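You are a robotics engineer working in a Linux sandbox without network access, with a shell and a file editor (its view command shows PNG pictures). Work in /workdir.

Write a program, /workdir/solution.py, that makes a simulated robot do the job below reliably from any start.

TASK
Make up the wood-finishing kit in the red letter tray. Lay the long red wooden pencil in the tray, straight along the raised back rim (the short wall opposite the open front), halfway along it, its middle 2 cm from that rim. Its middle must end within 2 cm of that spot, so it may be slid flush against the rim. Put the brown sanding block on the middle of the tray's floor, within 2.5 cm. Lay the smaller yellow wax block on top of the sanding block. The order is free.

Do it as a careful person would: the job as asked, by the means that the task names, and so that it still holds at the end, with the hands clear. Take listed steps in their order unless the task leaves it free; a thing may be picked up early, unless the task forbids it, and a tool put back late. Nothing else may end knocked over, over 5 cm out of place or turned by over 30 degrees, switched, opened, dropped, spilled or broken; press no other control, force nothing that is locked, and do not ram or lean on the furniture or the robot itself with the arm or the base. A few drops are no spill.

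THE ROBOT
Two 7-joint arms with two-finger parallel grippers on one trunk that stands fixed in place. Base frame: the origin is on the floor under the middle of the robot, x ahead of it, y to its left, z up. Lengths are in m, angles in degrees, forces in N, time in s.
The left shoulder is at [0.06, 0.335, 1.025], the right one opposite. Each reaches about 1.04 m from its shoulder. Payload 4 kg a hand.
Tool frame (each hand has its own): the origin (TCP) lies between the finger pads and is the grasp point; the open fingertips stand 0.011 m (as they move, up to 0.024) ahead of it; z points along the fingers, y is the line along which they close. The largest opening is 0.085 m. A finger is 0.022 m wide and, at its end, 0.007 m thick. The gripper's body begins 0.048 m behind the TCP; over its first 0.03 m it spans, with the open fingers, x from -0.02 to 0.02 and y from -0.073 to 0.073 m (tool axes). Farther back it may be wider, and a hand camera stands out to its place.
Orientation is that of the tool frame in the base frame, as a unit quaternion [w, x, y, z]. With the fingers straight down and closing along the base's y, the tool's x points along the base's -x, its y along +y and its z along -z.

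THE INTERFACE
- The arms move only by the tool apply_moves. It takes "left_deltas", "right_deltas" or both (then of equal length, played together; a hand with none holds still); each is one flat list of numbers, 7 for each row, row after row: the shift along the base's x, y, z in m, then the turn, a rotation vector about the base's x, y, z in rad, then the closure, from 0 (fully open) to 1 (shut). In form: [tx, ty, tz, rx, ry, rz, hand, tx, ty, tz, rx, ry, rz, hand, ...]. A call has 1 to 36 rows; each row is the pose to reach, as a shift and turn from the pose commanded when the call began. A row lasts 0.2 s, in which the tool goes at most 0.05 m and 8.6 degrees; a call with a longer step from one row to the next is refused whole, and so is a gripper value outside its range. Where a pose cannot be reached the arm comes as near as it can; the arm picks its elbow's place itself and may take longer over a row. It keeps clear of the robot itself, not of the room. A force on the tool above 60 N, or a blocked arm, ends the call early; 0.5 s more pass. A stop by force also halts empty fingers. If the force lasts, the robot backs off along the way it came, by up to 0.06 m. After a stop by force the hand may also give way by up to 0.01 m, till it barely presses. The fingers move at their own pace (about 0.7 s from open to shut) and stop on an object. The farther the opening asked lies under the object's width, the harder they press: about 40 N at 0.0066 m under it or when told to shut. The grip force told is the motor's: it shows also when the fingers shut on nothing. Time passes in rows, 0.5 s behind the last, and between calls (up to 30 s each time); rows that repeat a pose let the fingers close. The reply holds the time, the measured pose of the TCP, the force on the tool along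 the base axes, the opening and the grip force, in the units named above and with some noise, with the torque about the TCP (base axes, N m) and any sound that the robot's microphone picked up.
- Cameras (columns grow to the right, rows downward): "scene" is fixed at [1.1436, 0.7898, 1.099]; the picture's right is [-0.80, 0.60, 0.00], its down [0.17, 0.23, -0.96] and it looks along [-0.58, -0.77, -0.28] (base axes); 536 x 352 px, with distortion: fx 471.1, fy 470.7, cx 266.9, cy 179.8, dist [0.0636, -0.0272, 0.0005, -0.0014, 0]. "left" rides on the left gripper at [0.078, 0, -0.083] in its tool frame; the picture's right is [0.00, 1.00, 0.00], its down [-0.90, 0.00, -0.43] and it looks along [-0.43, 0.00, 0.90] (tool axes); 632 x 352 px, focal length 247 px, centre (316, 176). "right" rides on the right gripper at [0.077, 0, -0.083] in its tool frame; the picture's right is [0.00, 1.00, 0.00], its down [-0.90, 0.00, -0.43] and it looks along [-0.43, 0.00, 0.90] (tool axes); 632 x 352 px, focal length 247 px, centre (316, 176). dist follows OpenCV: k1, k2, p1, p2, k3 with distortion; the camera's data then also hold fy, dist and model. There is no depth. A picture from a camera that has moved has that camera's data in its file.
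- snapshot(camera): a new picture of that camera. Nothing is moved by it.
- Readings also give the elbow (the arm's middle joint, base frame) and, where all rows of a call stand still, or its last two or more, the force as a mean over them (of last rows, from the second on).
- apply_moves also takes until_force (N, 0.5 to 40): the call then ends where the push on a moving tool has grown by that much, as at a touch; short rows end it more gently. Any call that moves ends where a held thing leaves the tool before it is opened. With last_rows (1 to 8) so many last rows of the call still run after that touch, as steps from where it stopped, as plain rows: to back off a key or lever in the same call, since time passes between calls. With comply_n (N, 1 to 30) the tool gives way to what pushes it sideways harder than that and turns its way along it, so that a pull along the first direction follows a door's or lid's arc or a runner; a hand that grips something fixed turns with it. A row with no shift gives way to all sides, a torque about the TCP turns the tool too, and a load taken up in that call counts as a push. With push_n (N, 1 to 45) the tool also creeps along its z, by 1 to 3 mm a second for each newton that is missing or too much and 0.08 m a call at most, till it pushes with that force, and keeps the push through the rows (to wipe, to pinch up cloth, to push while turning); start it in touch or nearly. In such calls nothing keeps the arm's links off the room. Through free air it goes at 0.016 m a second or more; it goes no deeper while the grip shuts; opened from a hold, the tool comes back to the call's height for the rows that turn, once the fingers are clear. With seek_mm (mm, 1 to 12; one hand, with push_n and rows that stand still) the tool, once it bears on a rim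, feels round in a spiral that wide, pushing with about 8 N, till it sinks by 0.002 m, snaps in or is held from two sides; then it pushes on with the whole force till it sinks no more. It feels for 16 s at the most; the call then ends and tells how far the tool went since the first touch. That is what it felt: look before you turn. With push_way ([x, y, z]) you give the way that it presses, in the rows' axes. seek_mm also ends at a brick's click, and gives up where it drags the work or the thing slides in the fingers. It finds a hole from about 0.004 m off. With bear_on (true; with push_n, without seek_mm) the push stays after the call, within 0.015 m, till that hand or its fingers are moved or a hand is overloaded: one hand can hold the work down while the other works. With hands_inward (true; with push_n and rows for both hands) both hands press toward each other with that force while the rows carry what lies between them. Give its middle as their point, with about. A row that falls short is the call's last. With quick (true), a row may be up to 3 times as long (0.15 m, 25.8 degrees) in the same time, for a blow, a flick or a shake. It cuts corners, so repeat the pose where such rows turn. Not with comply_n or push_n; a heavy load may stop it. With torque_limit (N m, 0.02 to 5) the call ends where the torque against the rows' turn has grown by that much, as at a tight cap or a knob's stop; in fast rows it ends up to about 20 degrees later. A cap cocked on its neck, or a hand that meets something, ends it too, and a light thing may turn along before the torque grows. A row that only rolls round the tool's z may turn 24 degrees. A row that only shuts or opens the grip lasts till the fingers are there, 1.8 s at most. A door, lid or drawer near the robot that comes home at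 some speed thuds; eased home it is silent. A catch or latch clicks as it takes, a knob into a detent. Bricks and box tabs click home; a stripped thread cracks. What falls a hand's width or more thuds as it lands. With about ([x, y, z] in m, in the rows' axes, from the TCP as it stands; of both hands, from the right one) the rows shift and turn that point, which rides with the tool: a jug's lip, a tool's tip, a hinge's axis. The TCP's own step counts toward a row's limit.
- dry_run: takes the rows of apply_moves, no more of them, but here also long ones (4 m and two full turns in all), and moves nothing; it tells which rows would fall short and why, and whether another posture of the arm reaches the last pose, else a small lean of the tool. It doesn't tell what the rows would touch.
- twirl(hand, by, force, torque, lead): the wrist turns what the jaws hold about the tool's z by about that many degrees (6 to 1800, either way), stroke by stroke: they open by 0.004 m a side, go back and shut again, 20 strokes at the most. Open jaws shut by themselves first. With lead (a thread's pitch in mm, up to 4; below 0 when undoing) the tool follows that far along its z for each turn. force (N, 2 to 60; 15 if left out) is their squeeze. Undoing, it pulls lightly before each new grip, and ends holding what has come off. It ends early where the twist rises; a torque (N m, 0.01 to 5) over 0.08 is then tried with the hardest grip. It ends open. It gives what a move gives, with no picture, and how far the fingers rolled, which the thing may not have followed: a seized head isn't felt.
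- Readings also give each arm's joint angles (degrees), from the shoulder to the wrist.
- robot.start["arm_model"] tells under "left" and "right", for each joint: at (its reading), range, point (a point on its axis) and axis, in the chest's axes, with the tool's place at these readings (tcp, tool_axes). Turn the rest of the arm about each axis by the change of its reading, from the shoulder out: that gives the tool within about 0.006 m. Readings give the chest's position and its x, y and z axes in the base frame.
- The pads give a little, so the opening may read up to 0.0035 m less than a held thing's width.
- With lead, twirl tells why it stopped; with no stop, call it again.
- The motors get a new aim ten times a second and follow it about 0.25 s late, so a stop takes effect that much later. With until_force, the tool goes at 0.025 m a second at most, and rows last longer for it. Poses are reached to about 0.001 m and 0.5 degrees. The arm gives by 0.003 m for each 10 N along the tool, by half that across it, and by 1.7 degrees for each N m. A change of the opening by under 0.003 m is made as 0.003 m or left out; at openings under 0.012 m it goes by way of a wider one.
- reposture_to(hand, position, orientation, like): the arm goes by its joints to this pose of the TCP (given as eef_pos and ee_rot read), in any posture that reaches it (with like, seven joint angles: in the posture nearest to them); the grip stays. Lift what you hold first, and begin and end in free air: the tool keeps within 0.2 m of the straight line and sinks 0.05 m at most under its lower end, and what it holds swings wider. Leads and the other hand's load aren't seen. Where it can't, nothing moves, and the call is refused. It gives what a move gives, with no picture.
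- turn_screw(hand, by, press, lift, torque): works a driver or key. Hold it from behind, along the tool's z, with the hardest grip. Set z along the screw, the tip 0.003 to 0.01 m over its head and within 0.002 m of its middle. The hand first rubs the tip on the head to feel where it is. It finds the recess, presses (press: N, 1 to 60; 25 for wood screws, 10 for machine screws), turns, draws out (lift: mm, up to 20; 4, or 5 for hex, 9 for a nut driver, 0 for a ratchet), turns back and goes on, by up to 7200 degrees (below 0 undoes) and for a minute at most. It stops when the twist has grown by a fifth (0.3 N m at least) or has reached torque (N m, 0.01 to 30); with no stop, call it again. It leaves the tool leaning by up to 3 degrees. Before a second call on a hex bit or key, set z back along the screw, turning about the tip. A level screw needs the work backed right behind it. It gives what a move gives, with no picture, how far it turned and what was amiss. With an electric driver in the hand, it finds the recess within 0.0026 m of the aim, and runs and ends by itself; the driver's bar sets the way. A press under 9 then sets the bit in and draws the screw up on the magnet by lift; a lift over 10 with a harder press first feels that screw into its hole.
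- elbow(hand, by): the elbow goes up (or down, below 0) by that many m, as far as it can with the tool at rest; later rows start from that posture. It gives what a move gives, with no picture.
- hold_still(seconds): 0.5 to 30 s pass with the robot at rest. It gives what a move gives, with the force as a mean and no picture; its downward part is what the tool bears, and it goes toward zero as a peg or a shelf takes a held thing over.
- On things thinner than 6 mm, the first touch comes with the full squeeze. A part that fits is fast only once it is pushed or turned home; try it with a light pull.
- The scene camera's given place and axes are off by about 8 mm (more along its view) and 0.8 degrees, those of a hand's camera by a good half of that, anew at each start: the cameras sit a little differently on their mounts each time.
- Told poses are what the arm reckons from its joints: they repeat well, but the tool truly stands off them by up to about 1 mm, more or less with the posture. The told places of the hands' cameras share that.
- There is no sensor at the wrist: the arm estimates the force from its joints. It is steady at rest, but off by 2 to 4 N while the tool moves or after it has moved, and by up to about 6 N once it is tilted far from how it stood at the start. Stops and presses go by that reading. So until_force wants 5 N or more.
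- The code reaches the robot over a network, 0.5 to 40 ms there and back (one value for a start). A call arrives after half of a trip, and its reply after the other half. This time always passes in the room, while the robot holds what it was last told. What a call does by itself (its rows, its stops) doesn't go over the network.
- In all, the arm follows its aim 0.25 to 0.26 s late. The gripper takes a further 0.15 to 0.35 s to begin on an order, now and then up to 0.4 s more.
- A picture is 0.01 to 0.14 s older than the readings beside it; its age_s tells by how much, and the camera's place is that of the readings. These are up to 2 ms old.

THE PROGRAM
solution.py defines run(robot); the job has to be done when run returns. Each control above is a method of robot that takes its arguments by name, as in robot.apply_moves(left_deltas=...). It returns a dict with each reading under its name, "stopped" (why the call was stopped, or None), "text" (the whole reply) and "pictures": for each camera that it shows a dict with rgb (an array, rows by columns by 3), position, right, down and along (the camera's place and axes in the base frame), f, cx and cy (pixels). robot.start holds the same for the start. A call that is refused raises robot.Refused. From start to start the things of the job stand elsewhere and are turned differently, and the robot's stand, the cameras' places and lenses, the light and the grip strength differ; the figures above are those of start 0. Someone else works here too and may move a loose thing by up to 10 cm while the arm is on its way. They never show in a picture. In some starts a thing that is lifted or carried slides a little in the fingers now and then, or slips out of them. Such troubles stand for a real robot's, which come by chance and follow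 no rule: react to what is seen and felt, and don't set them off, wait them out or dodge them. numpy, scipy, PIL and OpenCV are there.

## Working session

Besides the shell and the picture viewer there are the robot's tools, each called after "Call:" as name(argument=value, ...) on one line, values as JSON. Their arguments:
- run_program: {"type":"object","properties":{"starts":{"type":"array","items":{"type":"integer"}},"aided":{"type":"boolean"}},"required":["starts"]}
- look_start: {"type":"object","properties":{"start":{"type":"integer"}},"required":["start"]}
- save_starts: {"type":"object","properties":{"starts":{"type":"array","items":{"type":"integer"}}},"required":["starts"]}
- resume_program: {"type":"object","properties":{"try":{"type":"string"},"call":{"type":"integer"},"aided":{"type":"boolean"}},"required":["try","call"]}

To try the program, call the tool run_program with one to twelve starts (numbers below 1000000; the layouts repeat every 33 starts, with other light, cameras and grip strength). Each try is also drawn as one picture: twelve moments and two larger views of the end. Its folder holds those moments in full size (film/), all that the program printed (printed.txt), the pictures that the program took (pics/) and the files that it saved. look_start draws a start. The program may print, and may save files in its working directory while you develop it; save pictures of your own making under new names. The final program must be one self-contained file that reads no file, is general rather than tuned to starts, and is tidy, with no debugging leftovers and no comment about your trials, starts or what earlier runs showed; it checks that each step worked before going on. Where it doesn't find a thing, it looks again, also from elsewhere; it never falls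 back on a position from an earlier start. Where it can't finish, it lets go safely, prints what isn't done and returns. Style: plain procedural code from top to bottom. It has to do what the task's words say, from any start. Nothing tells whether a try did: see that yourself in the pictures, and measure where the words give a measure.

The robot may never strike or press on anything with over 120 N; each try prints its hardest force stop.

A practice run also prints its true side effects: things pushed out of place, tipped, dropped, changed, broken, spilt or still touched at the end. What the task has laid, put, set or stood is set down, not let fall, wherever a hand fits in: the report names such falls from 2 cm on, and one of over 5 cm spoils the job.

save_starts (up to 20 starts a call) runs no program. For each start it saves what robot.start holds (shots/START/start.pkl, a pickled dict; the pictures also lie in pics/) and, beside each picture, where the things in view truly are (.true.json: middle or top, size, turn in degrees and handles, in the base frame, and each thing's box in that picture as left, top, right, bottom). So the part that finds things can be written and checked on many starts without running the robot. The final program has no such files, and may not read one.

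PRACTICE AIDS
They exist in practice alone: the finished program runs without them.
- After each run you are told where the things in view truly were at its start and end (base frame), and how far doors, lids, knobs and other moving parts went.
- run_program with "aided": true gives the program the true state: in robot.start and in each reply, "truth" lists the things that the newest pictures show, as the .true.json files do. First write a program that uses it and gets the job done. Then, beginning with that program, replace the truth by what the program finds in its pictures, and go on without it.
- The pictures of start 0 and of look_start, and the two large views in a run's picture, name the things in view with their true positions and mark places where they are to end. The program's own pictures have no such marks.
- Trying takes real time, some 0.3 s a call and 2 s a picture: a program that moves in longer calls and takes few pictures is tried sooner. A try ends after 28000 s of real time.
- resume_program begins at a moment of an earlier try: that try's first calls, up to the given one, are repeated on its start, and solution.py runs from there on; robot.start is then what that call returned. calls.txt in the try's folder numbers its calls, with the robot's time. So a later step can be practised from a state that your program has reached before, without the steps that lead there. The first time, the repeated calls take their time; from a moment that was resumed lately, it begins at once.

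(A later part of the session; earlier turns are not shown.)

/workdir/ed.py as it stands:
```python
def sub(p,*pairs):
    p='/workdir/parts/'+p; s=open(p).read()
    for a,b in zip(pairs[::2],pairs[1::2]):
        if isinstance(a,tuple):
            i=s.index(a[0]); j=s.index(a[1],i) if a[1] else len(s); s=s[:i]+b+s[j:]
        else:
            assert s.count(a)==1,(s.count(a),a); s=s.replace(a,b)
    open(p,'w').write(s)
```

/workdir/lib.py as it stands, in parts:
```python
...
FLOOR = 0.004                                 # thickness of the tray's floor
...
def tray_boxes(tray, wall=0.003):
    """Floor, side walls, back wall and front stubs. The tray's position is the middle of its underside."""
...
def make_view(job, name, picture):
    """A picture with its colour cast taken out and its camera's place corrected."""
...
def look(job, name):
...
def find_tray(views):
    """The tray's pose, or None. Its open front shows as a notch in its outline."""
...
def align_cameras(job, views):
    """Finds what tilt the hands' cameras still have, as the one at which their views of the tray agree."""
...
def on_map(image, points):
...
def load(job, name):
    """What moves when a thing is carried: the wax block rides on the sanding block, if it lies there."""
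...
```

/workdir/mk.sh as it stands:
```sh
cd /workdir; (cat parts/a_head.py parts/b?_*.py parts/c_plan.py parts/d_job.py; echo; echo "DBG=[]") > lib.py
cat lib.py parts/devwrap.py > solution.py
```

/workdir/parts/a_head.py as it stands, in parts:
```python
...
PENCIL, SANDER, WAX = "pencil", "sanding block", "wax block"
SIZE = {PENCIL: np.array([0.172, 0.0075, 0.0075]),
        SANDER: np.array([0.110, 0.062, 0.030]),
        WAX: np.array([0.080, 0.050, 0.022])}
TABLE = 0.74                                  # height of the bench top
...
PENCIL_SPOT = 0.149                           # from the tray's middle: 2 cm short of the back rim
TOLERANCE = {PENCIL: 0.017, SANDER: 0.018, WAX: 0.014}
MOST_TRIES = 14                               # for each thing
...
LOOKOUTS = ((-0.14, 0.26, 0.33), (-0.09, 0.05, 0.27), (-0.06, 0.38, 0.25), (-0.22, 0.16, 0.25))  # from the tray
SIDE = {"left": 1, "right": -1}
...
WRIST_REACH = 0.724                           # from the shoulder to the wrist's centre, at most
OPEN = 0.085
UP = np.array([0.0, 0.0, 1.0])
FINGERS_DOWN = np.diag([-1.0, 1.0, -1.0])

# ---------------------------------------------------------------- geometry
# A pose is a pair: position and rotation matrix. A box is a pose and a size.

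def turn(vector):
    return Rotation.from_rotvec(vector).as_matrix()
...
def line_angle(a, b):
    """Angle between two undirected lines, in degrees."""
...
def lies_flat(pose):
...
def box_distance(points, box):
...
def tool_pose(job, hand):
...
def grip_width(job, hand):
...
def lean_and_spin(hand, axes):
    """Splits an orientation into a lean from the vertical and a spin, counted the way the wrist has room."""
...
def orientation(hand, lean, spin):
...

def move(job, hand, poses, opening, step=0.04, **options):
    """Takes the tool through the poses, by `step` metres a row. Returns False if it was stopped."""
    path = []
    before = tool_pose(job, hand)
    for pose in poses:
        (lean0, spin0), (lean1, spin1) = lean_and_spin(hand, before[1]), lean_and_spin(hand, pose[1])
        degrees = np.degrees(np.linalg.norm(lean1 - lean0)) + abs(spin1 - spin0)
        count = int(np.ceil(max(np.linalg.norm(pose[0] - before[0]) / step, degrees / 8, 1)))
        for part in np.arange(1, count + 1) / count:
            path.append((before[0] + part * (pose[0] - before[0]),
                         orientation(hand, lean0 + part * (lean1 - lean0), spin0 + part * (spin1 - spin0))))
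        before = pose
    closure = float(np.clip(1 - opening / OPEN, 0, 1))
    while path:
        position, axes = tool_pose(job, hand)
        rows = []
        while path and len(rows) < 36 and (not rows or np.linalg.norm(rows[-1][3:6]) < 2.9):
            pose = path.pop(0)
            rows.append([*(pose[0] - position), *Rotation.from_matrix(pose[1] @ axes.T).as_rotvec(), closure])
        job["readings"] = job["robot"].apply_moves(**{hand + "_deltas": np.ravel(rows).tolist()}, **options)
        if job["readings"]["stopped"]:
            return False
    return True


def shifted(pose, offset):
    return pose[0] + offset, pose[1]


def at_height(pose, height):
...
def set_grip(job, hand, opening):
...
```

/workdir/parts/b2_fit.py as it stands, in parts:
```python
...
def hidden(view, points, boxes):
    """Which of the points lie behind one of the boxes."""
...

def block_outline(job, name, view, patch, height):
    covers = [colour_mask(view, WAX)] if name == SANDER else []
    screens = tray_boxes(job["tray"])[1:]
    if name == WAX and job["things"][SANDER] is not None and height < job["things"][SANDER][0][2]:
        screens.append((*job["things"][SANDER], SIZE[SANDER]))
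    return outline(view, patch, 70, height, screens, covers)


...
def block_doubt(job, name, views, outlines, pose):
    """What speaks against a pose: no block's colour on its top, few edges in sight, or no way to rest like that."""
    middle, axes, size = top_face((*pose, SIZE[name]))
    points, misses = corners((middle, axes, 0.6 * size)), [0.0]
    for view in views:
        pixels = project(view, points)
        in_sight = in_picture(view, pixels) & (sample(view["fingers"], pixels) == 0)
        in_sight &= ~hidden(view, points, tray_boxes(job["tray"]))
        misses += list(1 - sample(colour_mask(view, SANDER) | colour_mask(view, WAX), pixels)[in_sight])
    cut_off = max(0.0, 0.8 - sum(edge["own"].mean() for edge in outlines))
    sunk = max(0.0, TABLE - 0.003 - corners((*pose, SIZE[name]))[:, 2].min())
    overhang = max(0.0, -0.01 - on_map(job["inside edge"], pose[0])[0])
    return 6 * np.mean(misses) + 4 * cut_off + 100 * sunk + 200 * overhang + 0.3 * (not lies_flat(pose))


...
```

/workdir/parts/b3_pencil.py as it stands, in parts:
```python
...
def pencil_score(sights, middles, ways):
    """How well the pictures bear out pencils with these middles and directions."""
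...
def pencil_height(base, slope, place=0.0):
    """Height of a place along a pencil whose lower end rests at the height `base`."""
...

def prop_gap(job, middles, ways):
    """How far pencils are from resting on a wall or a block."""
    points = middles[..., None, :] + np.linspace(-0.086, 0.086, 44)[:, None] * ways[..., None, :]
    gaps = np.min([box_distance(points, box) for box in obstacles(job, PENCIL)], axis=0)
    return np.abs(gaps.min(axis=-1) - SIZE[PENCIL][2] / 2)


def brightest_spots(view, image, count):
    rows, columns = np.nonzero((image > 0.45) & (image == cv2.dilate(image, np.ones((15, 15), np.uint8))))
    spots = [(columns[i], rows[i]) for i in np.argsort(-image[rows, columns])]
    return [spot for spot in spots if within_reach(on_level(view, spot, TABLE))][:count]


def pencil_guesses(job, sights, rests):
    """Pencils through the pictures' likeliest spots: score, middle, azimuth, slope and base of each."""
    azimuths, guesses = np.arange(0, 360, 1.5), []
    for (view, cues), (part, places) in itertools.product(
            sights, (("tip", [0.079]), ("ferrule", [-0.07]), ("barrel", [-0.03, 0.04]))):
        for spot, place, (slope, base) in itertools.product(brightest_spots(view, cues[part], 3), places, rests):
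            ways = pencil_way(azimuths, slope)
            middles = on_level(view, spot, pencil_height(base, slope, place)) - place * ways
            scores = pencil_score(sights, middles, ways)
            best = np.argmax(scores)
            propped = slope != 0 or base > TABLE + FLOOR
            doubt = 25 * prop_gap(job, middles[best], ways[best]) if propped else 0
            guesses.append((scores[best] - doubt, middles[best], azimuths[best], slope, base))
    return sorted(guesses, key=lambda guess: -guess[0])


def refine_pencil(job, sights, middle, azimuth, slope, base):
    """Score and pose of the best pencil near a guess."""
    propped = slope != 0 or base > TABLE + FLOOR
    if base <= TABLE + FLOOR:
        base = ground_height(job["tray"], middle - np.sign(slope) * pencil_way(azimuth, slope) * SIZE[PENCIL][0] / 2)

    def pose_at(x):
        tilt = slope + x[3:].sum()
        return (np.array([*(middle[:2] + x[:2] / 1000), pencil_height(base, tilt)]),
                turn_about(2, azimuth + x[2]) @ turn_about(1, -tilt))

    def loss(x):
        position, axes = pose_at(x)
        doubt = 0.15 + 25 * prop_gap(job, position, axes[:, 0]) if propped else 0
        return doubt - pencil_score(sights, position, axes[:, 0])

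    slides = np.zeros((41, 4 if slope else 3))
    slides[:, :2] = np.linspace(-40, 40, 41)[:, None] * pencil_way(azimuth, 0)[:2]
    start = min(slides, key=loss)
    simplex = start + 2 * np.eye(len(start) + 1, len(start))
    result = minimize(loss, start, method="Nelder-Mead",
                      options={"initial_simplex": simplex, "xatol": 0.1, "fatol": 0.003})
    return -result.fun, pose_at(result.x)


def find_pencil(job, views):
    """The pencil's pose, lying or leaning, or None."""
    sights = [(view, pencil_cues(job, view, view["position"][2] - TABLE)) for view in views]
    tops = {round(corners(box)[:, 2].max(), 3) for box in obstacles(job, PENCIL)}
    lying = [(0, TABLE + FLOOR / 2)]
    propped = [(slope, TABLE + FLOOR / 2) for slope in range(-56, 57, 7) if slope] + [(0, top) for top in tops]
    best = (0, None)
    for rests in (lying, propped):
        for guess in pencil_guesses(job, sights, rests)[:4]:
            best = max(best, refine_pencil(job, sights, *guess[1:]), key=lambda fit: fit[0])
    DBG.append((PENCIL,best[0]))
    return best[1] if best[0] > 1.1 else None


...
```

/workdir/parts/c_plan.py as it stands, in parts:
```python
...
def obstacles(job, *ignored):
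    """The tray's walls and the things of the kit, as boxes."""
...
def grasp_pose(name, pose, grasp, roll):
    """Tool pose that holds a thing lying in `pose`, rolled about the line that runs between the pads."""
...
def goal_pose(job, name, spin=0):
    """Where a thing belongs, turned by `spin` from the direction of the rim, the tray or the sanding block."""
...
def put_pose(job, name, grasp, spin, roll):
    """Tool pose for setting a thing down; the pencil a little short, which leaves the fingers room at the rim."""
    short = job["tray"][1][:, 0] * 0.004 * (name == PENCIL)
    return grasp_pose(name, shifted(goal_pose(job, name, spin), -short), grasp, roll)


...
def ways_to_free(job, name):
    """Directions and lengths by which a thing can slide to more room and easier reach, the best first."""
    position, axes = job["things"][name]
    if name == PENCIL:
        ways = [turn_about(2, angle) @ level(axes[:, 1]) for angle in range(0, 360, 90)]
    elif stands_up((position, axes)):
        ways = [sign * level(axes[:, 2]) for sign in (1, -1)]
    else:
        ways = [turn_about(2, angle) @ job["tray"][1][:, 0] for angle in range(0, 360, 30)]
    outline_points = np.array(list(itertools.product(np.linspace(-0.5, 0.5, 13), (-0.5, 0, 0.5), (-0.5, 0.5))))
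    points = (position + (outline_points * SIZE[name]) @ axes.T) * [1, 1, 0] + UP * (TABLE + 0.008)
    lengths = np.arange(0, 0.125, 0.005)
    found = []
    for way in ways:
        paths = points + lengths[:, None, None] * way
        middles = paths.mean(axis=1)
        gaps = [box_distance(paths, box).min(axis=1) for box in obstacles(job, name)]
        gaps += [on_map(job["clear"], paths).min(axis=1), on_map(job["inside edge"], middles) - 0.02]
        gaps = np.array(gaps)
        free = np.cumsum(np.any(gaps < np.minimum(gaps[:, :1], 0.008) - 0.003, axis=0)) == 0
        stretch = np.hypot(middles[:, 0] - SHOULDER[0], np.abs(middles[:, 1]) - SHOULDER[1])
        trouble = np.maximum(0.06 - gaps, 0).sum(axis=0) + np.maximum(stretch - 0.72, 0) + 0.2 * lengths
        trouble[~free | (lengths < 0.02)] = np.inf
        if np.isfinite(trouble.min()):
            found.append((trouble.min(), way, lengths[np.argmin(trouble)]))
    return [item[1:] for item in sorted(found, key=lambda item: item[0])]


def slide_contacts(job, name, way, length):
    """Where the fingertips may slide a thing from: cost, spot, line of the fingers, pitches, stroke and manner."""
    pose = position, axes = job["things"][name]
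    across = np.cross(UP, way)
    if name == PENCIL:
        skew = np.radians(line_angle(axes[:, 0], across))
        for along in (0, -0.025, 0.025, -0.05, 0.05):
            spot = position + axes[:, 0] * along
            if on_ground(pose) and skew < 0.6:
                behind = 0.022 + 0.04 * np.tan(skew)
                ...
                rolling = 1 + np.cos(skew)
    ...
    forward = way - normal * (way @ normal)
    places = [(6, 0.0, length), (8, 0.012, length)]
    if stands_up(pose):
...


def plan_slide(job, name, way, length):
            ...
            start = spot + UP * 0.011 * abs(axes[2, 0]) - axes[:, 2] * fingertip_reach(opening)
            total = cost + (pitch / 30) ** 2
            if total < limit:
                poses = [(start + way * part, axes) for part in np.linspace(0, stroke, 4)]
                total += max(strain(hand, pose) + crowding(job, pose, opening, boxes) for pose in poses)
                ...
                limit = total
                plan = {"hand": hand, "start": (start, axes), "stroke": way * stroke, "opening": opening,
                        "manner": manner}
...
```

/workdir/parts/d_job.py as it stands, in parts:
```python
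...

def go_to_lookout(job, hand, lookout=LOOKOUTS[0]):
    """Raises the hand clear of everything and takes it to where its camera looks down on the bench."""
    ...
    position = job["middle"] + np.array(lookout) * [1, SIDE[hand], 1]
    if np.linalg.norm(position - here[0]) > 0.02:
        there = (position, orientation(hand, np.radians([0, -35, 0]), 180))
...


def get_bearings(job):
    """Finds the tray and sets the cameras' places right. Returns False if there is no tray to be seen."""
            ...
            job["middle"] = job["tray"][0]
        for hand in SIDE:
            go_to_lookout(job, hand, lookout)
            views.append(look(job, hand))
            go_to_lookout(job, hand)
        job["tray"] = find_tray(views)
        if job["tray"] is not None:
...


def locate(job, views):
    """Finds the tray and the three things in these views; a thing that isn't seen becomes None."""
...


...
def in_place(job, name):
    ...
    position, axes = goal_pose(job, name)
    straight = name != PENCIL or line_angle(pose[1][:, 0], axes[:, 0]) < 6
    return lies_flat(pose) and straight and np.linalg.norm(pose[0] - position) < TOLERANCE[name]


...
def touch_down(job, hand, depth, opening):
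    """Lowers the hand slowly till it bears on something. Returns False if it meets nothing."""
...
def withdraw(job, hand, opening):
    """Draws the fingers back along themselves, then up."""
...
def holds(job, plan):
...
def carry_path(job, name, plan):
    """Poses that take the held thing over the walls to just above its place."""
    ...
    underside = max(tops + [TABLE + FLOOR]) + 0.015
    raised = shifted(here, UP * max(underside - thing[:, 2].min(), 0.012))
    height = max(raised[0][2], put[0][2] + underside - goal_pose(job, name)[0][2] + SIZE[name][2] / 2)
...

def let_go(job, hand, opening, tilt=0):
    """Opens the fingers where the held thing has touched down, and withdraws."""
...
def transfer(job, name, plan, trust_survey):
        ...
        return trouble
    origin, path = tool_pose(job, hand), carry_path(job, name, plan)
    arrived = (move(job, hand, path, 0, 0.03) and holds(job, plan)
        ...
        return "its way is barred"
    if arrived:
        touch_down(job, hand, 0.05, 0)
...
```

```bash
cd /workdir && python - <<'E'
from ed import sub
sub('a_head.py',
'''OPEN = 0.085
''','''POSTURE = [9, 10, -3, 100, 12, 35, -19]       # joint angles at the lookout that leave every joint room
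OPEN = 0.085
''',
('def move(job','def shifted'),'''def steps_between(hand, start, end, step):
    """Poses from `start` (left out) to `end`, each within a row's travel of the last."""
    (lean0, spin0), (lean1, spin1) = lean_and_spin(hand, start[1]), lean_and_spin(hand, end[1])
    degrees = np.degrees(np.linalg.norm(lean1 - lean0)) + abs(spin1 - spin0)
    count = int(np.ceil(max(np.linalg.norm(end[0] - start[0]) / step, degrees / 8, 1)))
    return [(start[0] + part * (end[0] - start[0]),
             orientation(hand, lean0 + part * (lean1 - lean0), spin0 + part * (spin1 - spin0)))
            for part in np.arange(1, count + 1) / count]


def move(job, hand, poses, opening, step=0.04, **options):
    """Takes the tool through the poses, by `step` metres a row. Returns False if it was stopped or fell short."""
    path = [pose for start, end in zip([tool_pose(job, hand), *poses], poses)
            for pose in steps_between(hand, start, end, step)]
    closure = float(np.clip(1 - opening / OPEN, 0, 1))
    while path:
        position, axes = tool_pose(job, hand)
        lead_in = steps_between(hand, (position, axes), path[0], 0.045)
        if len(lead_in) > 2:
            return False
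        path[:1], rows = lead_in, []
        while path and len(rows) < 36 and (not rows or np.linalg.norm(rows[-1][3:6]) < 2.9):
            pose = path.pop(0)
            rows.append([*(pose[0] - position), *Rotation.from_matrix(pose[1] @ axes.T).as_rotvec(), closure])
        job["readings"] = job["robot"].apply_moves(**{hand + "_deltas": np.ravel(rows).tolist()}, **options)
        if job["readings"]["stopped"]:
            return False
    return True


def take_posture(job, hand, pose):
    """Takes the tool to a pose in free air by way of the joints, which unwinds the arm."""
    x, y, z, w = Rotation.from_matrix(pose[1]).as_quat()
    try:
        job["readings"] = job["robot"].reposture_to(hand=hand, position=pose[0].tolist(), orientation=[w, x, y, z],
                                                    like=POSTURE)
    except job["robot"].Refused:
        print(f"The {hand} arm keeps its posture.")


''')
sub('d_job.py',
('def go_to_lookout','def locate'),'''def lookout_pose(job, hand, lookout=LOOKOUTS[0]):
    """A pose from which the hand's camera looks down on the bench."""
    return job["middle"] + np.array(lookout) * [1, SIDE[hand], 1], orientation(hand, np.radians([0, -35, 0]), 180)


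def go_to_lookout(job, hand, lookout=LOOKOUTS[0]):
    """Raises the hand clear of everything and takes it to a lookout. At the first one, a wound-up arm unwinds."""
    here, there = tool_pose(job, hand), lookout_pose(job, hand, lookout)
    if len(steps_between(hand, here, there, 0.02)) > 1:
        arrived = move(job, hand, [at_height(here, max(here[0][2], TABLE + 0.16)), there, there], OPEN)
        winding = np.abs(np.subtract(job["readings"][hand + "_joint angles"], POSTURE)).max()
        if lookout == LOOKOUTS[0] and winding > 45 and (arrived or not job["readings"]["stopped"]):
            take_posture(job, hand, there)


def get_bearings(job):
    """Finds the tray and sets the cameras' places right. Returns False if there is no tray to be seen."""
    views = [make_view(job, hand, job["robot"].start["pictures"][hand]) for hand in SIDE]
    if tray := find_tray(views):
        job["middle"] = tray[0]
    for hand in sorted(SIDE, key=lambda hand: abs(tool_pose(job, hand)[0][1])):
        take_posture(job, hand, lookout_pose(job, hand))
    for lookout in LOOKOUTS:
        views += look_from(job, lookout)
        job["tray"] = find_tray(views)
        if job["tray"] is not None:
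            align_cameras(job, views)
            job["middle"] = job["tray"][0]
            return True
    return False


''',
'''def get_bearings''','''def look_from(job, lookout):
    """The views of the two hands from a lookout."""
    views = []
    for hand in SIDE:
        go_to_lookout(job, hand, lookout)
        views.append(look(job, hand))
        go_to_lookout(job, hand)
    return views


def get_bearings''',
'''        for hand in SIDE:
            go_to_lookout(job, hand, lookout)
            views.append(look(job, hand))
            go_to_lookout(job, hand)
        locate''','''        views += look_from(job, lookout)
        locate''')
sub('c_plan.py',
'''    return grasp_pose(name, shifted(goal_pose(job, name, spin), -short), grasp, roll)''',
'''    tips_clear = {**grasp, "tip height": max(grasp["tip height"], 0.0005)}
    return grasp_pose(name, shifted(goal_pose(job, name, spin), -short), tips_clear, roll)''',
('    points = (position + (outline_points','        stretch = np.hypot'),
'''    points = position + (outline_points * SIZE[name]) @ axes.T
    foot = points[:, 2] < points[:, 2].min() + 0.004
    points[:, 2] = TABLE + 0.008
    lengths, boxes, found = np.arange(0, 0.125, 0.005), obstacles(job, name), []
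    for way in ways:
        paths = points + lengths[:, None, None] * way
        middles = paths.mean(axis=1)
        gaps = np.array([box_distance(paths, box).min(axis=1) for box in boxes])
        foot_gaps = np.array([box_distance(paths[:, foot].mean(axis=1), box) for box in boxes])
        blocked = np.any((gaps < 0.005) & (foot_gaps < foot_gaps[:, :1] - 0.002), axis=0)
        gaps = np.array([*gaps, on_map(job["clear"], paths).min(axis=1), on_map(job["inside edge"], middles) - 0.02])
        blocked |= np.any(gaps < np.minimum(gaps[:, :1], 0.008) - 0.003, axis=0)
''',
'trouble[~free | (lengths < 0.02)]','trouble[(np.cumsum(blocked) > 0) | (lengths < 0.02)]',
'places = [(6, 0.0, length), (8, 0.012, length)]','places = [(6, 0.0, min(length, 0.06)), (8, 0.012, min(length, 0.06))]')
E
python tr.py runs/010_start4[5-9] runs/009_start3* | grep -v "slipped\|kit is\|TEST DROP\|set down" | grep -B3 -A3 "sweep" | cut -c1-200 | head -70
```

```text
(no output)
```

```bash
cd /workdir && python - <<'E'
import pickle,glob
for d in sorted(glob.glob('runs/00[5-9]*')+glob.glob('runs/010*')):
    try: log=pickle.load(open(d+'/log.pkl','rb'))
    except Exception as e: continue
    for i,e in enumerate(log):
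        if e.get('stopped') and 'left the tool' in e['stopped'] and 'test' not in e['stopped']:
            h='left' if 'left_deltas' in e['kw'] else 'right'
            print(d,i,e['stopped'][:70],log[i-1][h+'_grip_width'],e[h+'_grip_width'],e[h+'_finger_force'],round(e[h+'_eef_pos'][2]-.74,3))
E
```

```text
Traceback (most recent call last):
  File "<stdin>", line 8, in <module>
KeyError: 'left_grip_width'
```

```bash
cd /workdir && python - <<'E'
import pickle,glob
for d in sorted(glob.glob('runs/00[6-9]*')+glob.glob('runs/010*')):
    try: log=pickle.load(open(d+'/log.pkl','rb'))
    except Exception as e: continue
    for i,e in enumerate(log):
        if e.get('stopped') and 'left the tool' in e['stopped'] and 'test' not in e['stopped'] and 'left_grip_width' in e:
            h='left' if 'left_deltas' in e['kw'] else 'right'
            print(d,i,e['stopped'][:70],log[i-1].get(h+'_grip_width'),e[h+'_grip_width'],e[h+'_finger_force'],round(e[h+'_eef_pos'][2]-.74,3))
E
```

```text
runs/007_start6 63 stopped in row 7 (left hand): the held thing left the tool; the comman 0.0063 0.0 31.0 0.108
runs/007_start6 105 stopped in row 14 (right hand): the held thing left the tool; the comm 0.0619 0.0109 0.0 0.11
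runs/008_start34 42 stopped in row 15 (right hand): the held thing left the tool; the comm 0.062 0.0444 1.9 0.104
runs/008_start34 77 stopped in row 14 (left hand): the held thing left the tool; the comma 0.05 0.008 1.8 0.106
runs/008_start34 93 stopped in row 4 (left hand): the held thing left the tool; the comman 0.0812 0.032 2.4 0.078
runs/008_start34 109 stopped in row 4 (left hand): the held thing left the tool; the comman 0.0808 0.0232 1.5 0.079
runs/008_start44 16 stopped in row 7 (left hand): the held thing left the tool; the comman 0.0069 0.0 25.1 0.11
runs/008_start44 54 stopped in row 9 (right hand): the held thing left the tool; the comma 0.0652 0.0517 1.4 0.076
runs/008_start44 70 stopped in row 7 (left hand): the held thing left the tool; the comman 0.05 0.0196 1.6 0.109
runs/008_start44 86 stopped in row 6 (left hand): the held thing left the tool; the comman 0.05 0.0196 2.0 0.109
runs/009_start38 298 stopped in row 1 (right hand): the held thing left the tool; the comma 0.0851 0.0229 2.4 0.05
runs/009_start41 17 stopped in row 8 (left hand): the held thing left the tool; the comman 0.0068 0.0 28.1 0.108
runs/009_start41 73 stopped in row 23 (right hand): the held thing left the tool; the comm 0.0619 0.0 14.2 0.143
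runs/009_start41 102 stopped in row 5 (left hand): the held thing left the tool; the comman 0.0499 0.0224 1.9 0.108
runs/010_start45 177 stopped in row 5 (left hand): the held thing left the tool; the comman 0.08 0.0 20.2 0.1
runs/010_start47 279 stopped in row 5 (left hand): the held thing left the tool; the comman 0.0631 0.0079 2.1 0.11
runs/010_start47 326 stopped in row 4 (right hand): the held thing left the tool; the comma 0.0808 0.0043 2.0 0.102
```

```bash
cd /workdir && python - <<'E'
from ed import sub
sub('a_head.py',
'TOLERANCE = {PENCIL: 0.017,','TOLERANCE = {PENCIL: 0.0135,',
'''        job["readings"] = job["robot"].apply_moves(**{hand + "_deltas": np.ravel(rows).tolist()}, **options)
''','''        try:
            job["readings"] = job["robot"].apply_moves(**{hand + "_deltas": np.ravel(rows).tolist()}, **options)
        except job["robot"].Refused as refusal:
            print(f"A move of the {hand} arm was refused: {refusal}")
            return False
''')
sub('c_plan.py',
'''            total = cost + (pitch / 30) ** 2
            if total < limit:
                poses = [(start + way * part, axes) for part in np.linspace(0, stroke, 4)]''',
'''            tucked_under = manner == "sweep" and axes[:, 2] @ way > 0.3  # the pencil, under slanting fingertips
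            travel, total = stroke + 0.008 * tucked_under, cost + (pitch / 30) ** 2
            if total < limit:
                poses = [(start + way * part, axes) for part in np.linspace(0, travel, 4)]''',
'"stroke": way * stroke,','"stroke": way * travel,')
sub('d_job.py',
'''        arrived = move(job, hand, [at_height(here, max(here[0][2], TABLE + 0.16)), there, there], OPEN)''',
'''        move(job, hand, [at_height(here, max(here[0][2], TABLE + 0.16)), there, there], OPEN)''',
'(arrived or not job["readings"]["stopped"])','not job["readings"]["stopped"]',
('    straight = name != PENCIL','\n\n\n# ------'),
'''    offset, along = pose[0] - position, job["tray"][1][:, 0]
    if name == PENCIL:
        offset -= along * np.clip(offset @ along - 0.009, 0, 0.007)  # it may lie flush against the rim
    straight = name != PENCIL or line_angle(pose[1][:, 0], axes[:, 0]) < 6
    return lies_flat(pose) and straight and np.linalg.norm(offset) < TOLERANCE[name]''',
'underside - thing[:, 2].min(), 0.012))','underside - thing[:, 2].min(), 0.025))',
('    origin, path = tool_pose','    if arrived:'),
'''    path = carry_path(job, name, plan)
    arrived = (move(job, hand, path, 0, 0.03) and holds(job, plan)
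               and move(job, hand, [shifted(plan["put"], UP * 0.006)], 0, 0.005, until_force=8))
    if not holds(job, plan) or "left the tool" in (job["readings"]["stopped"] or ""):
        arrived = False
        set_grip(job, hand, 0)
        if grip_width(job, hand) < 0.002:
            job["fallen"].add(name)
            withdraw(job, hand, 0)
            return "it slipped out of the fingers"
    if not arrived and np.linalg.norm(tool_pose(job, hand)[0] - plan["put"][0]) > 0.02:
        move(job, hand, [at_height(tool_pose(job, hand), path[0][0][2]), path[0]], 0, 0.02)
        touch_down(job, hand, tool_pose(job, hand)[0][2] - TABLE, 0)
        let_go(job, hand, plan["opening"])
        return "it couldn't be carried to its place and was put back"
''')
E
sh mk.sh; OMP_NUM_THREADS=1 python rtest.py runs/010_start45:188:209; cat bshow.py | head -30
```

```text
runs/010_start45:188 v[181, 182] !p err[ 0 -2  0] a0 t0 m2.6(true z8 t144) !s err[-2 -1  0] a0 t0 m1.0(true z19 t0) !w err[ 0 -2  0] a2 t0 m1.5(true z11 t0) !t err[-1 -1  0] a0 t0 m1.8(true z0 t0)
runs/010_start45:188 v[181, 182, 184, 187] !p err[ 0 -1  0] a1 t0 m2.6(true z8 t144) !s err[-1 -1  0] a0 t0 m0.7(true z19 t0) !w err[-4 -1 12] a0 t37 m2.4(true z11 t0) !t err[-1 -1  0] a0 t0 m2.4(true z0 t0)
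runs/010_start45:209 v[202, 203] !p err[0 2 0] a1 t0 m2.7(true z8 t144) !s err[-2 -1  0] a0 t0 m1.0(true z19 t0) !w err[-2 -1  0] a2 t0 m1.9(true z11 t0) !t err[-1 -1  0] a0 t0 m1.7(true z0 t0)
runs/010_start45:209 v[202, 203, 205, 208] !p err[0 0 0] a1 t0 m2.6(true z8 t144) !s err[-2 -1  0] a0 t0 m0.8(true z19 t0) !w err[-5 -1 13] a1 t34 m2.1(true z11 t0) !t err[-1 -1  0] a0 t0 m2.3(true z0 t0)
4 locates
pencil misfit [2.6 2.6 2.6 2.7 2.7] err [1.6 2.1]
sanding block misfit [0.7 0.7 0.9 1.  1. ] err [1.9 2. ]
wax block misfit [1.5 1.6 2.  2.4 2.4] err [ 7.3 13.4]
tray misfit [1.7 1.7 2.1 2.4 2.4] err [1.6 1.6]
from show import *
ims=[];lab=[]
for a in sys.argv[1:]:
    d,nm,*I=a.split(':'); E=views(L,d); nm={'s':SANDER,'w':WAX}[nm]
    for e in E:
        if str(e['i']) in I:
            v=e['view']; job={'tray':e['P']['tray'],'things':{k:e['P'][k] for k in SIZE}}; p=e['P'][nm]
            o=outlines_near(job,nm,[v],p); c=project(v,p[0]).astype(int); k=3
            im=draw(v,[(*p,SIZE[nm])],o,k=k)
            m=np.zeros(v['rgb'].shape,np.uint8); m[colour_mask(v,SANDER)>0]=(40,80,140); m[colour_mask(v,WAX)>0]=(0,220,255); m=cv2.resize(m,None,fx=k,fy=k,interpolation=0)
            for x in (im,m):
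                x=cv2.copyMakeBorder(x,300,300,300,300,0); ims.append(x[300+(c[1]-42)*k:300+(c[1]+42)*k,300+(c[0]-42)*k:300+(c[0]+42)*k]); lab.append(d[-2:]+':'+str(e['i']))
mont(ims,'v/m.png',6,lab)
```

```bash
cd /workdir && python - <<'E'
from ed import sub
sub('d_job.py',
('    arrived = (move(job, hand, path','        set_grip(job, hand, 0)\n        if grip'),
'''    if move(job, hand, path, 0, 0.03) and holds(job, plan):
        move(job, hand, [shifted(plan["put"], UP * 0.006)], 0, 0.005, until_force=8)
    if not holds(job, plan) or "left the tool" in (job["readings"]["stopped"] or ""):
''',
'if not arrived and np.linalg','if np.linalg',
'    if arrived:\n','    if not job["readings"]["stopped"]:\n')
E
sh mk.sh; python bshow.py runs/010_start45:w:181:182:184:187:205:208
```

```text
(no output)
```

View /workdir/v/m.png

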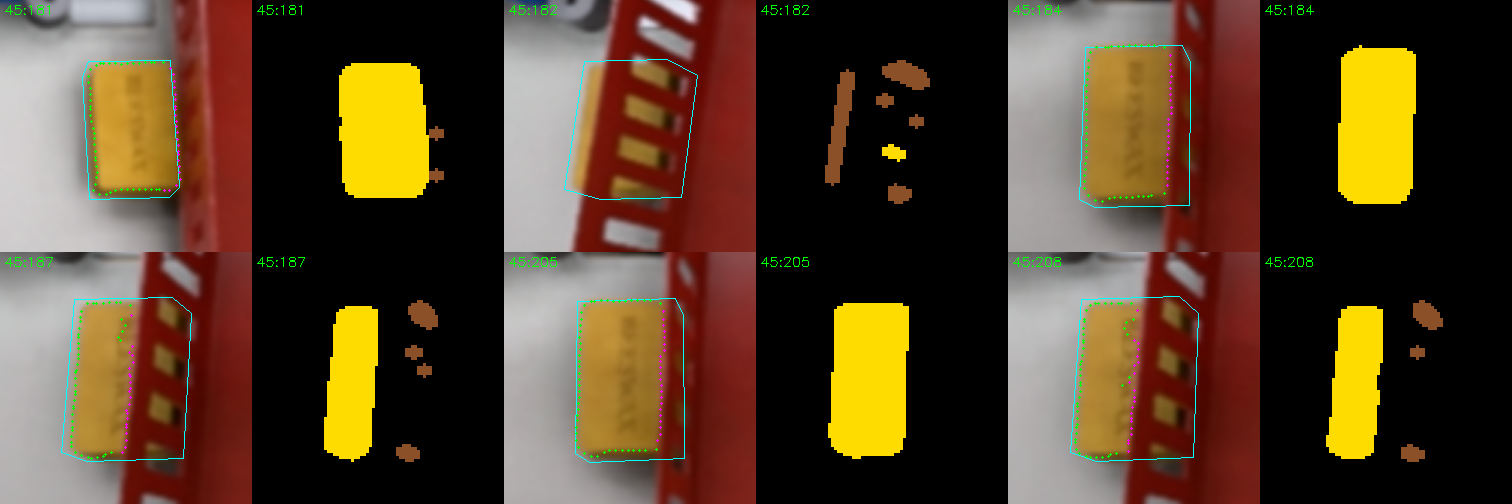

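```bash
cd /workdir && python - <<'E'
from ed import sub
sub('b2_fit.py',
'''def block_outline(''','''def wall_screens(job):
    """The tray's walls, widened by the blur of their edges in a picture."""
    return [(middle, axes, size + 0.011) for middle, axes, size in tray_boxes(job["tray"])[1:]]


def block_outline(''',
'    screens = tray_boxes(job["tray"])[1:]\n','    screens = wall_screens(job)\n',
'~hidden(view, points, tray_boxes(job["tray"]))','~hidden(view, points, wall_screens(job))')
E
sh mk.sh; OMP_NUM_THREADS=1 timeout 560 python rtest.py runs/010_start45 runs/010_start47 runs/010_start48 runs/010_start46 | cut -c1-200
```

```text
runs/010_start45:28 v[21, 22] !p err[ -1 -19   9] a0 t30 m2.0(true z38 t54)
runs/010_start46:43 v[36, 37, 39, 42] !p err[  1   6 -21] a2 t8 m1.9(true z41 t55)
runs/010_start46:56 v[49, 50] !p err[356 687 -37] a0 t0 m1.6(true z41 t63)
runs/010_start46:56 v[49, 50, 52, 55] !p err[  3   8 -33] a2 t0 m1.8(true z41 t63)
109 locates
pencil misfit [1.6 1.9 2.6 2.9 3. ] err [2.5 5.1]
sanding block misfit [0.6 0.7 1.1 1.9 2. ] err [1.7 2.9]
wax block misfit [0.4 0.5 0.9 1.3 1.8] err [1.2 2.5]
tray misfit [1.2 1.2 1.5 2.4 2.7] err [1.5 2.1]
```

```bash
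cd /workdir && python tr.py runs/010_start46 | head -24 | cut -c1-200; cat vshow.py; python vshow.py runs/010_start46 49 50 52 55
```

```text
runs/010_start46
  18 TEST DROP
  19 pencil: it slipped out of the fingers
  28 survey(20)  P@[-48  53  39] y-90 t42
  28 plan None
  28 slide [-0.     0.025] ('l', 'press', 0)
  34 pencil: can't be grasped where it lies; slid it
  43 survey(35)  P@[-48  62  41] y-90 t55 !p err[  1   6 -21] a2 t8 m1.9 T@[660 -12 740] y-1 t0
  43 plan None
  43 slide [-0.001 -0.045] ('l', 'press', 0)
  47 pencil: can't be grasped where it lies; could not slide it
  56 survey(48)  !p err[  3   8 -33] a2 t0 m1.8
  66 TEST DROP
  67 pencil: it slipped out of the fingers
  76 survey(68)  P@[ 1 28  8] y-85 t180
  89 pencil: set down
  92 survey(90)  P@[146  -2   8] y-90 t144
  99 TEST DROP
  100 sanding block: it slipped out of the fingers
  109 survey(101)  S@[ -85 -195   31] y170 t90
  109 plan None
  109 slide [-0.004 -0.02 ] ('r', 'press', 0)
  115 sanding block: can't be grasped where it lies; slid it
  124 survey(116)  S@[ -89 -212   15] y169 t180
from show import *
import pickle
d=sys.argv[1]; E=views(L,d); log=pickle.load(open(d+'/log.pkl','rb'))
S=[(i,n) for i,e in enumerate(log) for n in e['notes'] if n[0]=='survey']
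ims=[];lab=[]
for e in E:
    if e['i'] in map(int,sys.argv[2:]):
        th=[n for i,n in S if n[1]<=e['i']][-1][2]
        ims.append(draw(e['view'],[(*th[k],SIZE[k]+(0.004 if k==PENCIL else 0)) for k in SIZE if th[k]],k=1.2)); lab.append(e['i'])
mont(ims,'v/m.png',2,lab)
```

View /workdir/v/m.png

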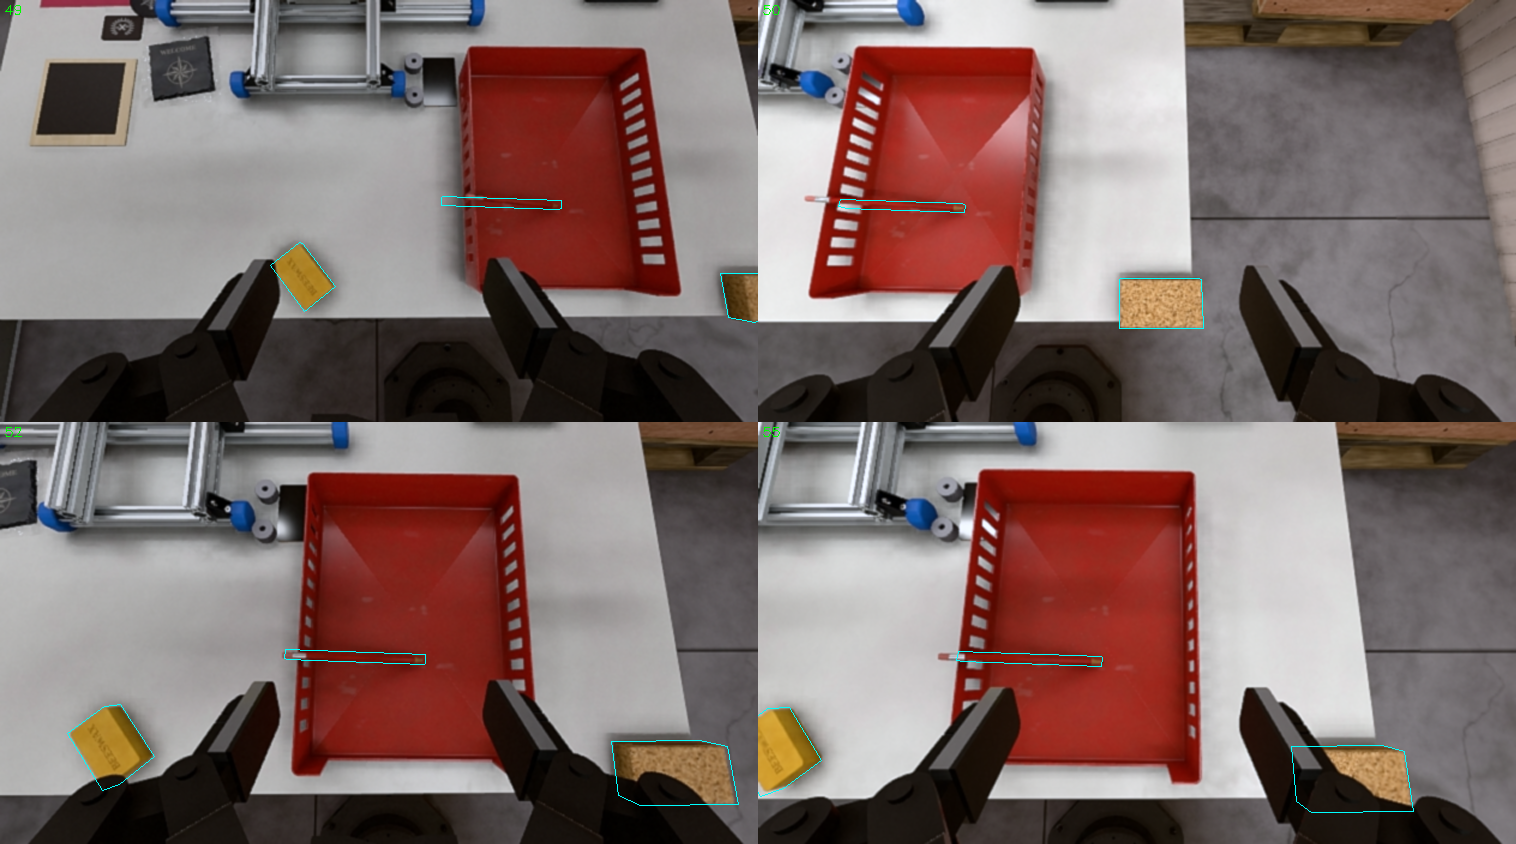

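```bash
cd /workdir && python - <<'E'
from ed import sub
sub('b3_pencil.py',
('def prop_gap','def brightest_spots'),
'''def pencil_doubt(job, middle, way):
    """What speaks against a pencil: that it passes through a wall or a block, or is propped up on nothing."""
    points = middle + np.linspace(-0.086, 0.086, 87)[:, None] * way
    gaps = np.min([box_distance(points, box) for box in obstacles(job, PENCIL)], axis=0)
    piercing = np.clip(-gaps[3:-3].min() / 0.003, 0, 1)
    propped = middle[2] > pencil_height(TABLE + FLOOR, 0) + 0.001
    return 0.6 * piercing + propped * (0.15 + 25 * abs(gaps.min() - SIZE[PENCIL][2] / 2))


''',
('            propped = slope != 0 or base > TABLE + FLOOR\n            doubt','            guesses.append'),
'''            doubt = pencil_doubt(job, middles[best], ways[best])
''',
'''    propped = slope != 0 or base > TABLE + FLOOR
    if base <=''','''    if base <=''',
('        doubt = 0.15 + 25 * prop_gap','\n\n    slides ='),
'''        return pencil_doubt(job, position, axes[:, 0]) - pencil_score(sights, position, axes[:, 0])''',
'range(-56, 57, 7) if slope]','range(-56, 57, 4) if slope]',
'return best[1] if best[0] > 1.1 else None','return best[1] if best[0] > (1.1 if len(views) > 2 else 1.75) else None')
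E
sh mk.sh; cat > sel.py <<'E'
import pickle,glob,sys
out=[]
for d in sorted(sum((glob.glob(g) for g in sys.argv[1:]),[])):
    log=pickle.load(open(d+'/log.pkl','rb')); p=None; I=[]; last=None
    for i,e in enumerate(log):
        for t in e.get('truth',[]):
            if t['name']=='pencil': p=t['centre']
        if any(n[0]=='survey' for n in e['notes']) and p and p[2]>0.752 and (last is None or max(abs(a-b) for a,b in zip(p,last))>0.004): I.append(i); last=p
    if I: out.append(d+''.join(f':{i}' for i in I))
print(' '.join(out))
E
OMP_NUM_THREADS=1 timeout 560 python rtest.py $(python sel.py 'runs/009*' 'runs/010*') runs/010_start46:56 | sed 's/ !s .*//' | cut -c1-200
```

```text
runs/009_start36:34 v[27, 28] !p err[0 0 2] a0 t25 m2.3(true z39 t154)
runs/009_start36:34 v[27, 28, 30, 33] !p err[0 2 1] a0 t25 m2.4(true z39 t154)
runs/009_start37:28 v[21, 22] !p err[-2 -2  3] a0 t22 m2.5(true z38 t152)
runs/009_start37:28 v[21, 22, 24, 27] !p err[-2  0  3] a0 t23 m2.5(true z38 t152)
runs/009_start38:28 v[21, 22] !p err[ 0 12 -5] a18 t44 m2.2(true z68 t129)
runs/009_start38:28 v[21, 22, 24, 27] !p err[-2  8  0] a18 t48 m2.3(true z68 t129)
runs/009_start40:28 v[21, 22] !p NONE m1.7(true z37 t148)
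runs/009_start40:28 v[21, 22, 24, 27] !p err[-2 -2  3] a0 t22 m2.1(true z37 t148)
runs/010_start42:28 v[21, 22] !p err[ 0 -2  2] a0 t22 m2.2(true z38 t105)
runs/010_start42:28 v[21, 22, 24, 27] !p err[ 0 -3  2] a0 t22 m2.2(true z38 t105)
runs/010_start42:58 v[51, 52] !p err[ 0 -2  3] a0 t23 m2.1(true z39 t109)
runs/010_start42:58 v[51, 52, 54, 57] !p err[ 1 -1  2] a1 t23 m2.4(true z39 t109)
runs/010_start42:88 v[81, 82] !p err[-1 -1  3] a0 t23 m2.1(true z39 t90)
runs/010_start42:88 v[81, 82, 84, 87] !p err[-1 -2  2] a1 t23 m2.1(true z39 t90)
runs/010_start42:103 v[96, 97] !p err[ 0 -4  2] a0 t22 m2.3(true z38 t72)
runs/010_start42:103 v[96, 97, 99, 102] !p err[ 1 -1  3] a1 t23 m2.3(true z38 t72)
runs/010_start42:118 v[111, 112] !p err[ 0 -3  2] a0 t22 m2.2(true z38 t81)
runs/010_start42:118 v[111, 112, 114, 117] !p err[1 0 3] a0 t23 m2.1(true z38 t81)
runs/010_start42:133 v[126, 127] !p err[ 0 -2  3] a1 t22 m2.0(true z37 t70)
runs/010_start42:133 v[126, 127, 129, 132] !p err[ 1 -4  3] a1 t22 m2.2(true z37 t70)
runs/010_start45:28 v[21, 22] !p err[ 0 -4  2] a0 t25 m2.1(true z38 t54)
runs/010_start45:28 v[21, 22, 24, 27] !p err[0 0 2] a0 t25 m2.4(true z38 t54)
runs/010_start45:43 v[36, 37] !p err[-1 -1  1] a1 t24 m2.1(true z38 t154)
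runs/010_start45:43 v[36, 37, 39, 42] !p err[0 0 1] a1 t24 m2.4(true z38 t154)
runs/010_start46:28 v[21, 22] !p err[-3 -2  3] a0 t23 m2.3(true z39 t42)
runs/010_start46:28 v[21, 22, 24, 27] !p err[-3 -2  3] a0 t23 m2.4(true z39 t42)
runs/010_start46:43 v[36, 37] !p err[-3 -3  2] a0 t24 m1.8(true z41 t55)
runs/010_start46:43 v[36, 37, 39, 42] !p err[-2 -5  1] a1 t24 m1.9(true z41 t55)
runs/010_start47:28 v[21, 22] !p err[ 0 -1  3] a0 t23 m2.1(true z39 t150)
runs/010_start47:28 v[21, 22, 24, 27] !p err[0 0 3] a0 t23 m2.2(true z39 t150)
runs/010_start47:58 v[51, 52] !p err[-1 -1  3] a0 t23 m2.2(true z39 t153)
runs/010_start47:58 v[51, 52, 54, 57] !p err[-1  0  3] a0 t23 m2.4(true z39 t153)
runs/010_start47:73 v[66, 67] !p err[-1  1  3] a0 t23 m2.3(true z38 t154)
runs/010_start47:73 v[66, 67, 69, 72] !p err[0 0 3] a0 t23 m2.4(true z38 t154)
runs/010_start47:88 v[81, 82] !p NONE m1.6(true z38 t158)
runs/010_start47:88 v[81, 82, 84, 87] !p err[ 1 -2  2] a1 t22 m2.0(true z38 t158)
runs/010_start47:118 v[111, 112] !p NONE m1.7(true z38 t157)
runs/010_start47:118 v[111, 112, 114, 117] !p err[ 1 -1  2] a1 t22 m2.1(true z38 t157)
runs/010_start47:133 v[126, 127] !p err[-1 -1  2] a1 t22 m2.2(true z38 t146)
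runs/010_start47:133 v[126, 127, 129, 132] !p err[-1 -1  2] a1 t22 m2.1(true z38 t146)
runs/010_start47:163 v[156, 157] !p err[-2 -1  2] a0 t22 m2.3(true z38 t152)
runs/010_start47:163 v[156, 157, 159, 162] !p err[-1 -1  2] a0 t22 m2.3(true z38 t152)
runs/010_start47:178 v[171, 172] !p err[-2  0  3] a1 t24 m2.2(true z39 t155)
runs/010_start47:178 v[171, 172, 174, 177] !p err[-1 -1  2] a0 t23 m2.4(true z39 t155)
runs/010_start47:193 v[186, 187] !p err[-1 -2  2] a0 t22 m2.0(true z38 t157)
runs/010_start47:193 v[186, 187, 189, 192] !p err[-1 -2  2] a0 t22 m2.1(true z38 t157)
runs/010_start49:28 v[21, 22] !p err[ 0 -3  2] a0 t22 m2.1(true z38 t74)
runs/010_start49:28 v[21, 22, 24, 27] !p err[ 1 -1  3] a0 t23 m2.2(true z38 t74)
runs/010_start49:58 v[51, 52] !p err[-2  0  3] a1 t23 m2.1(true z39 t54)
runs/010_start49:58 v[51, 52, 54, 57] !p err[ 0 -1  2] a0 t23 m2.3(true z39 t54)
runs/010_start49:88 v[81, 82] !p err[-1 -3  2] a1 t23 m2.0(true z39 t47)
runs/010_start49:88 v[81, 82, 84, 87] !p err[-1 -2  2] a0 t23 m2.1(true z39 t47)
runs/010_start46:56 v[49, 50] !p NONE m1.6(true z41 t63)
runs/010_start46:56 v[49, 50, 52, 55] !p err[ 0 -6  1] a0 t24 m1.8(true z41 t63)
54 locates
pencil misfit [1.8 1.9 2.2 2.4 2.5] err [3.2 6.1]
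sanding block misfit [0.7 0.7 1.2 1.9 2. ] err [1.4 2.8]
wax block misfit [0.5 0.5 0.9 2.1 2.3] err [1.1 2.3]
tray misfit [1.2 1.3 1.8 2.5 2.5] err [1.3 1.8]
```

```bash
cd /workdir && sh mk.sh && echo "DROPS.update({PENCIL:['wall','any'],SANDER:['wall'],WAX:['wall']})" >> solution.py
```

```text
(no output)
```

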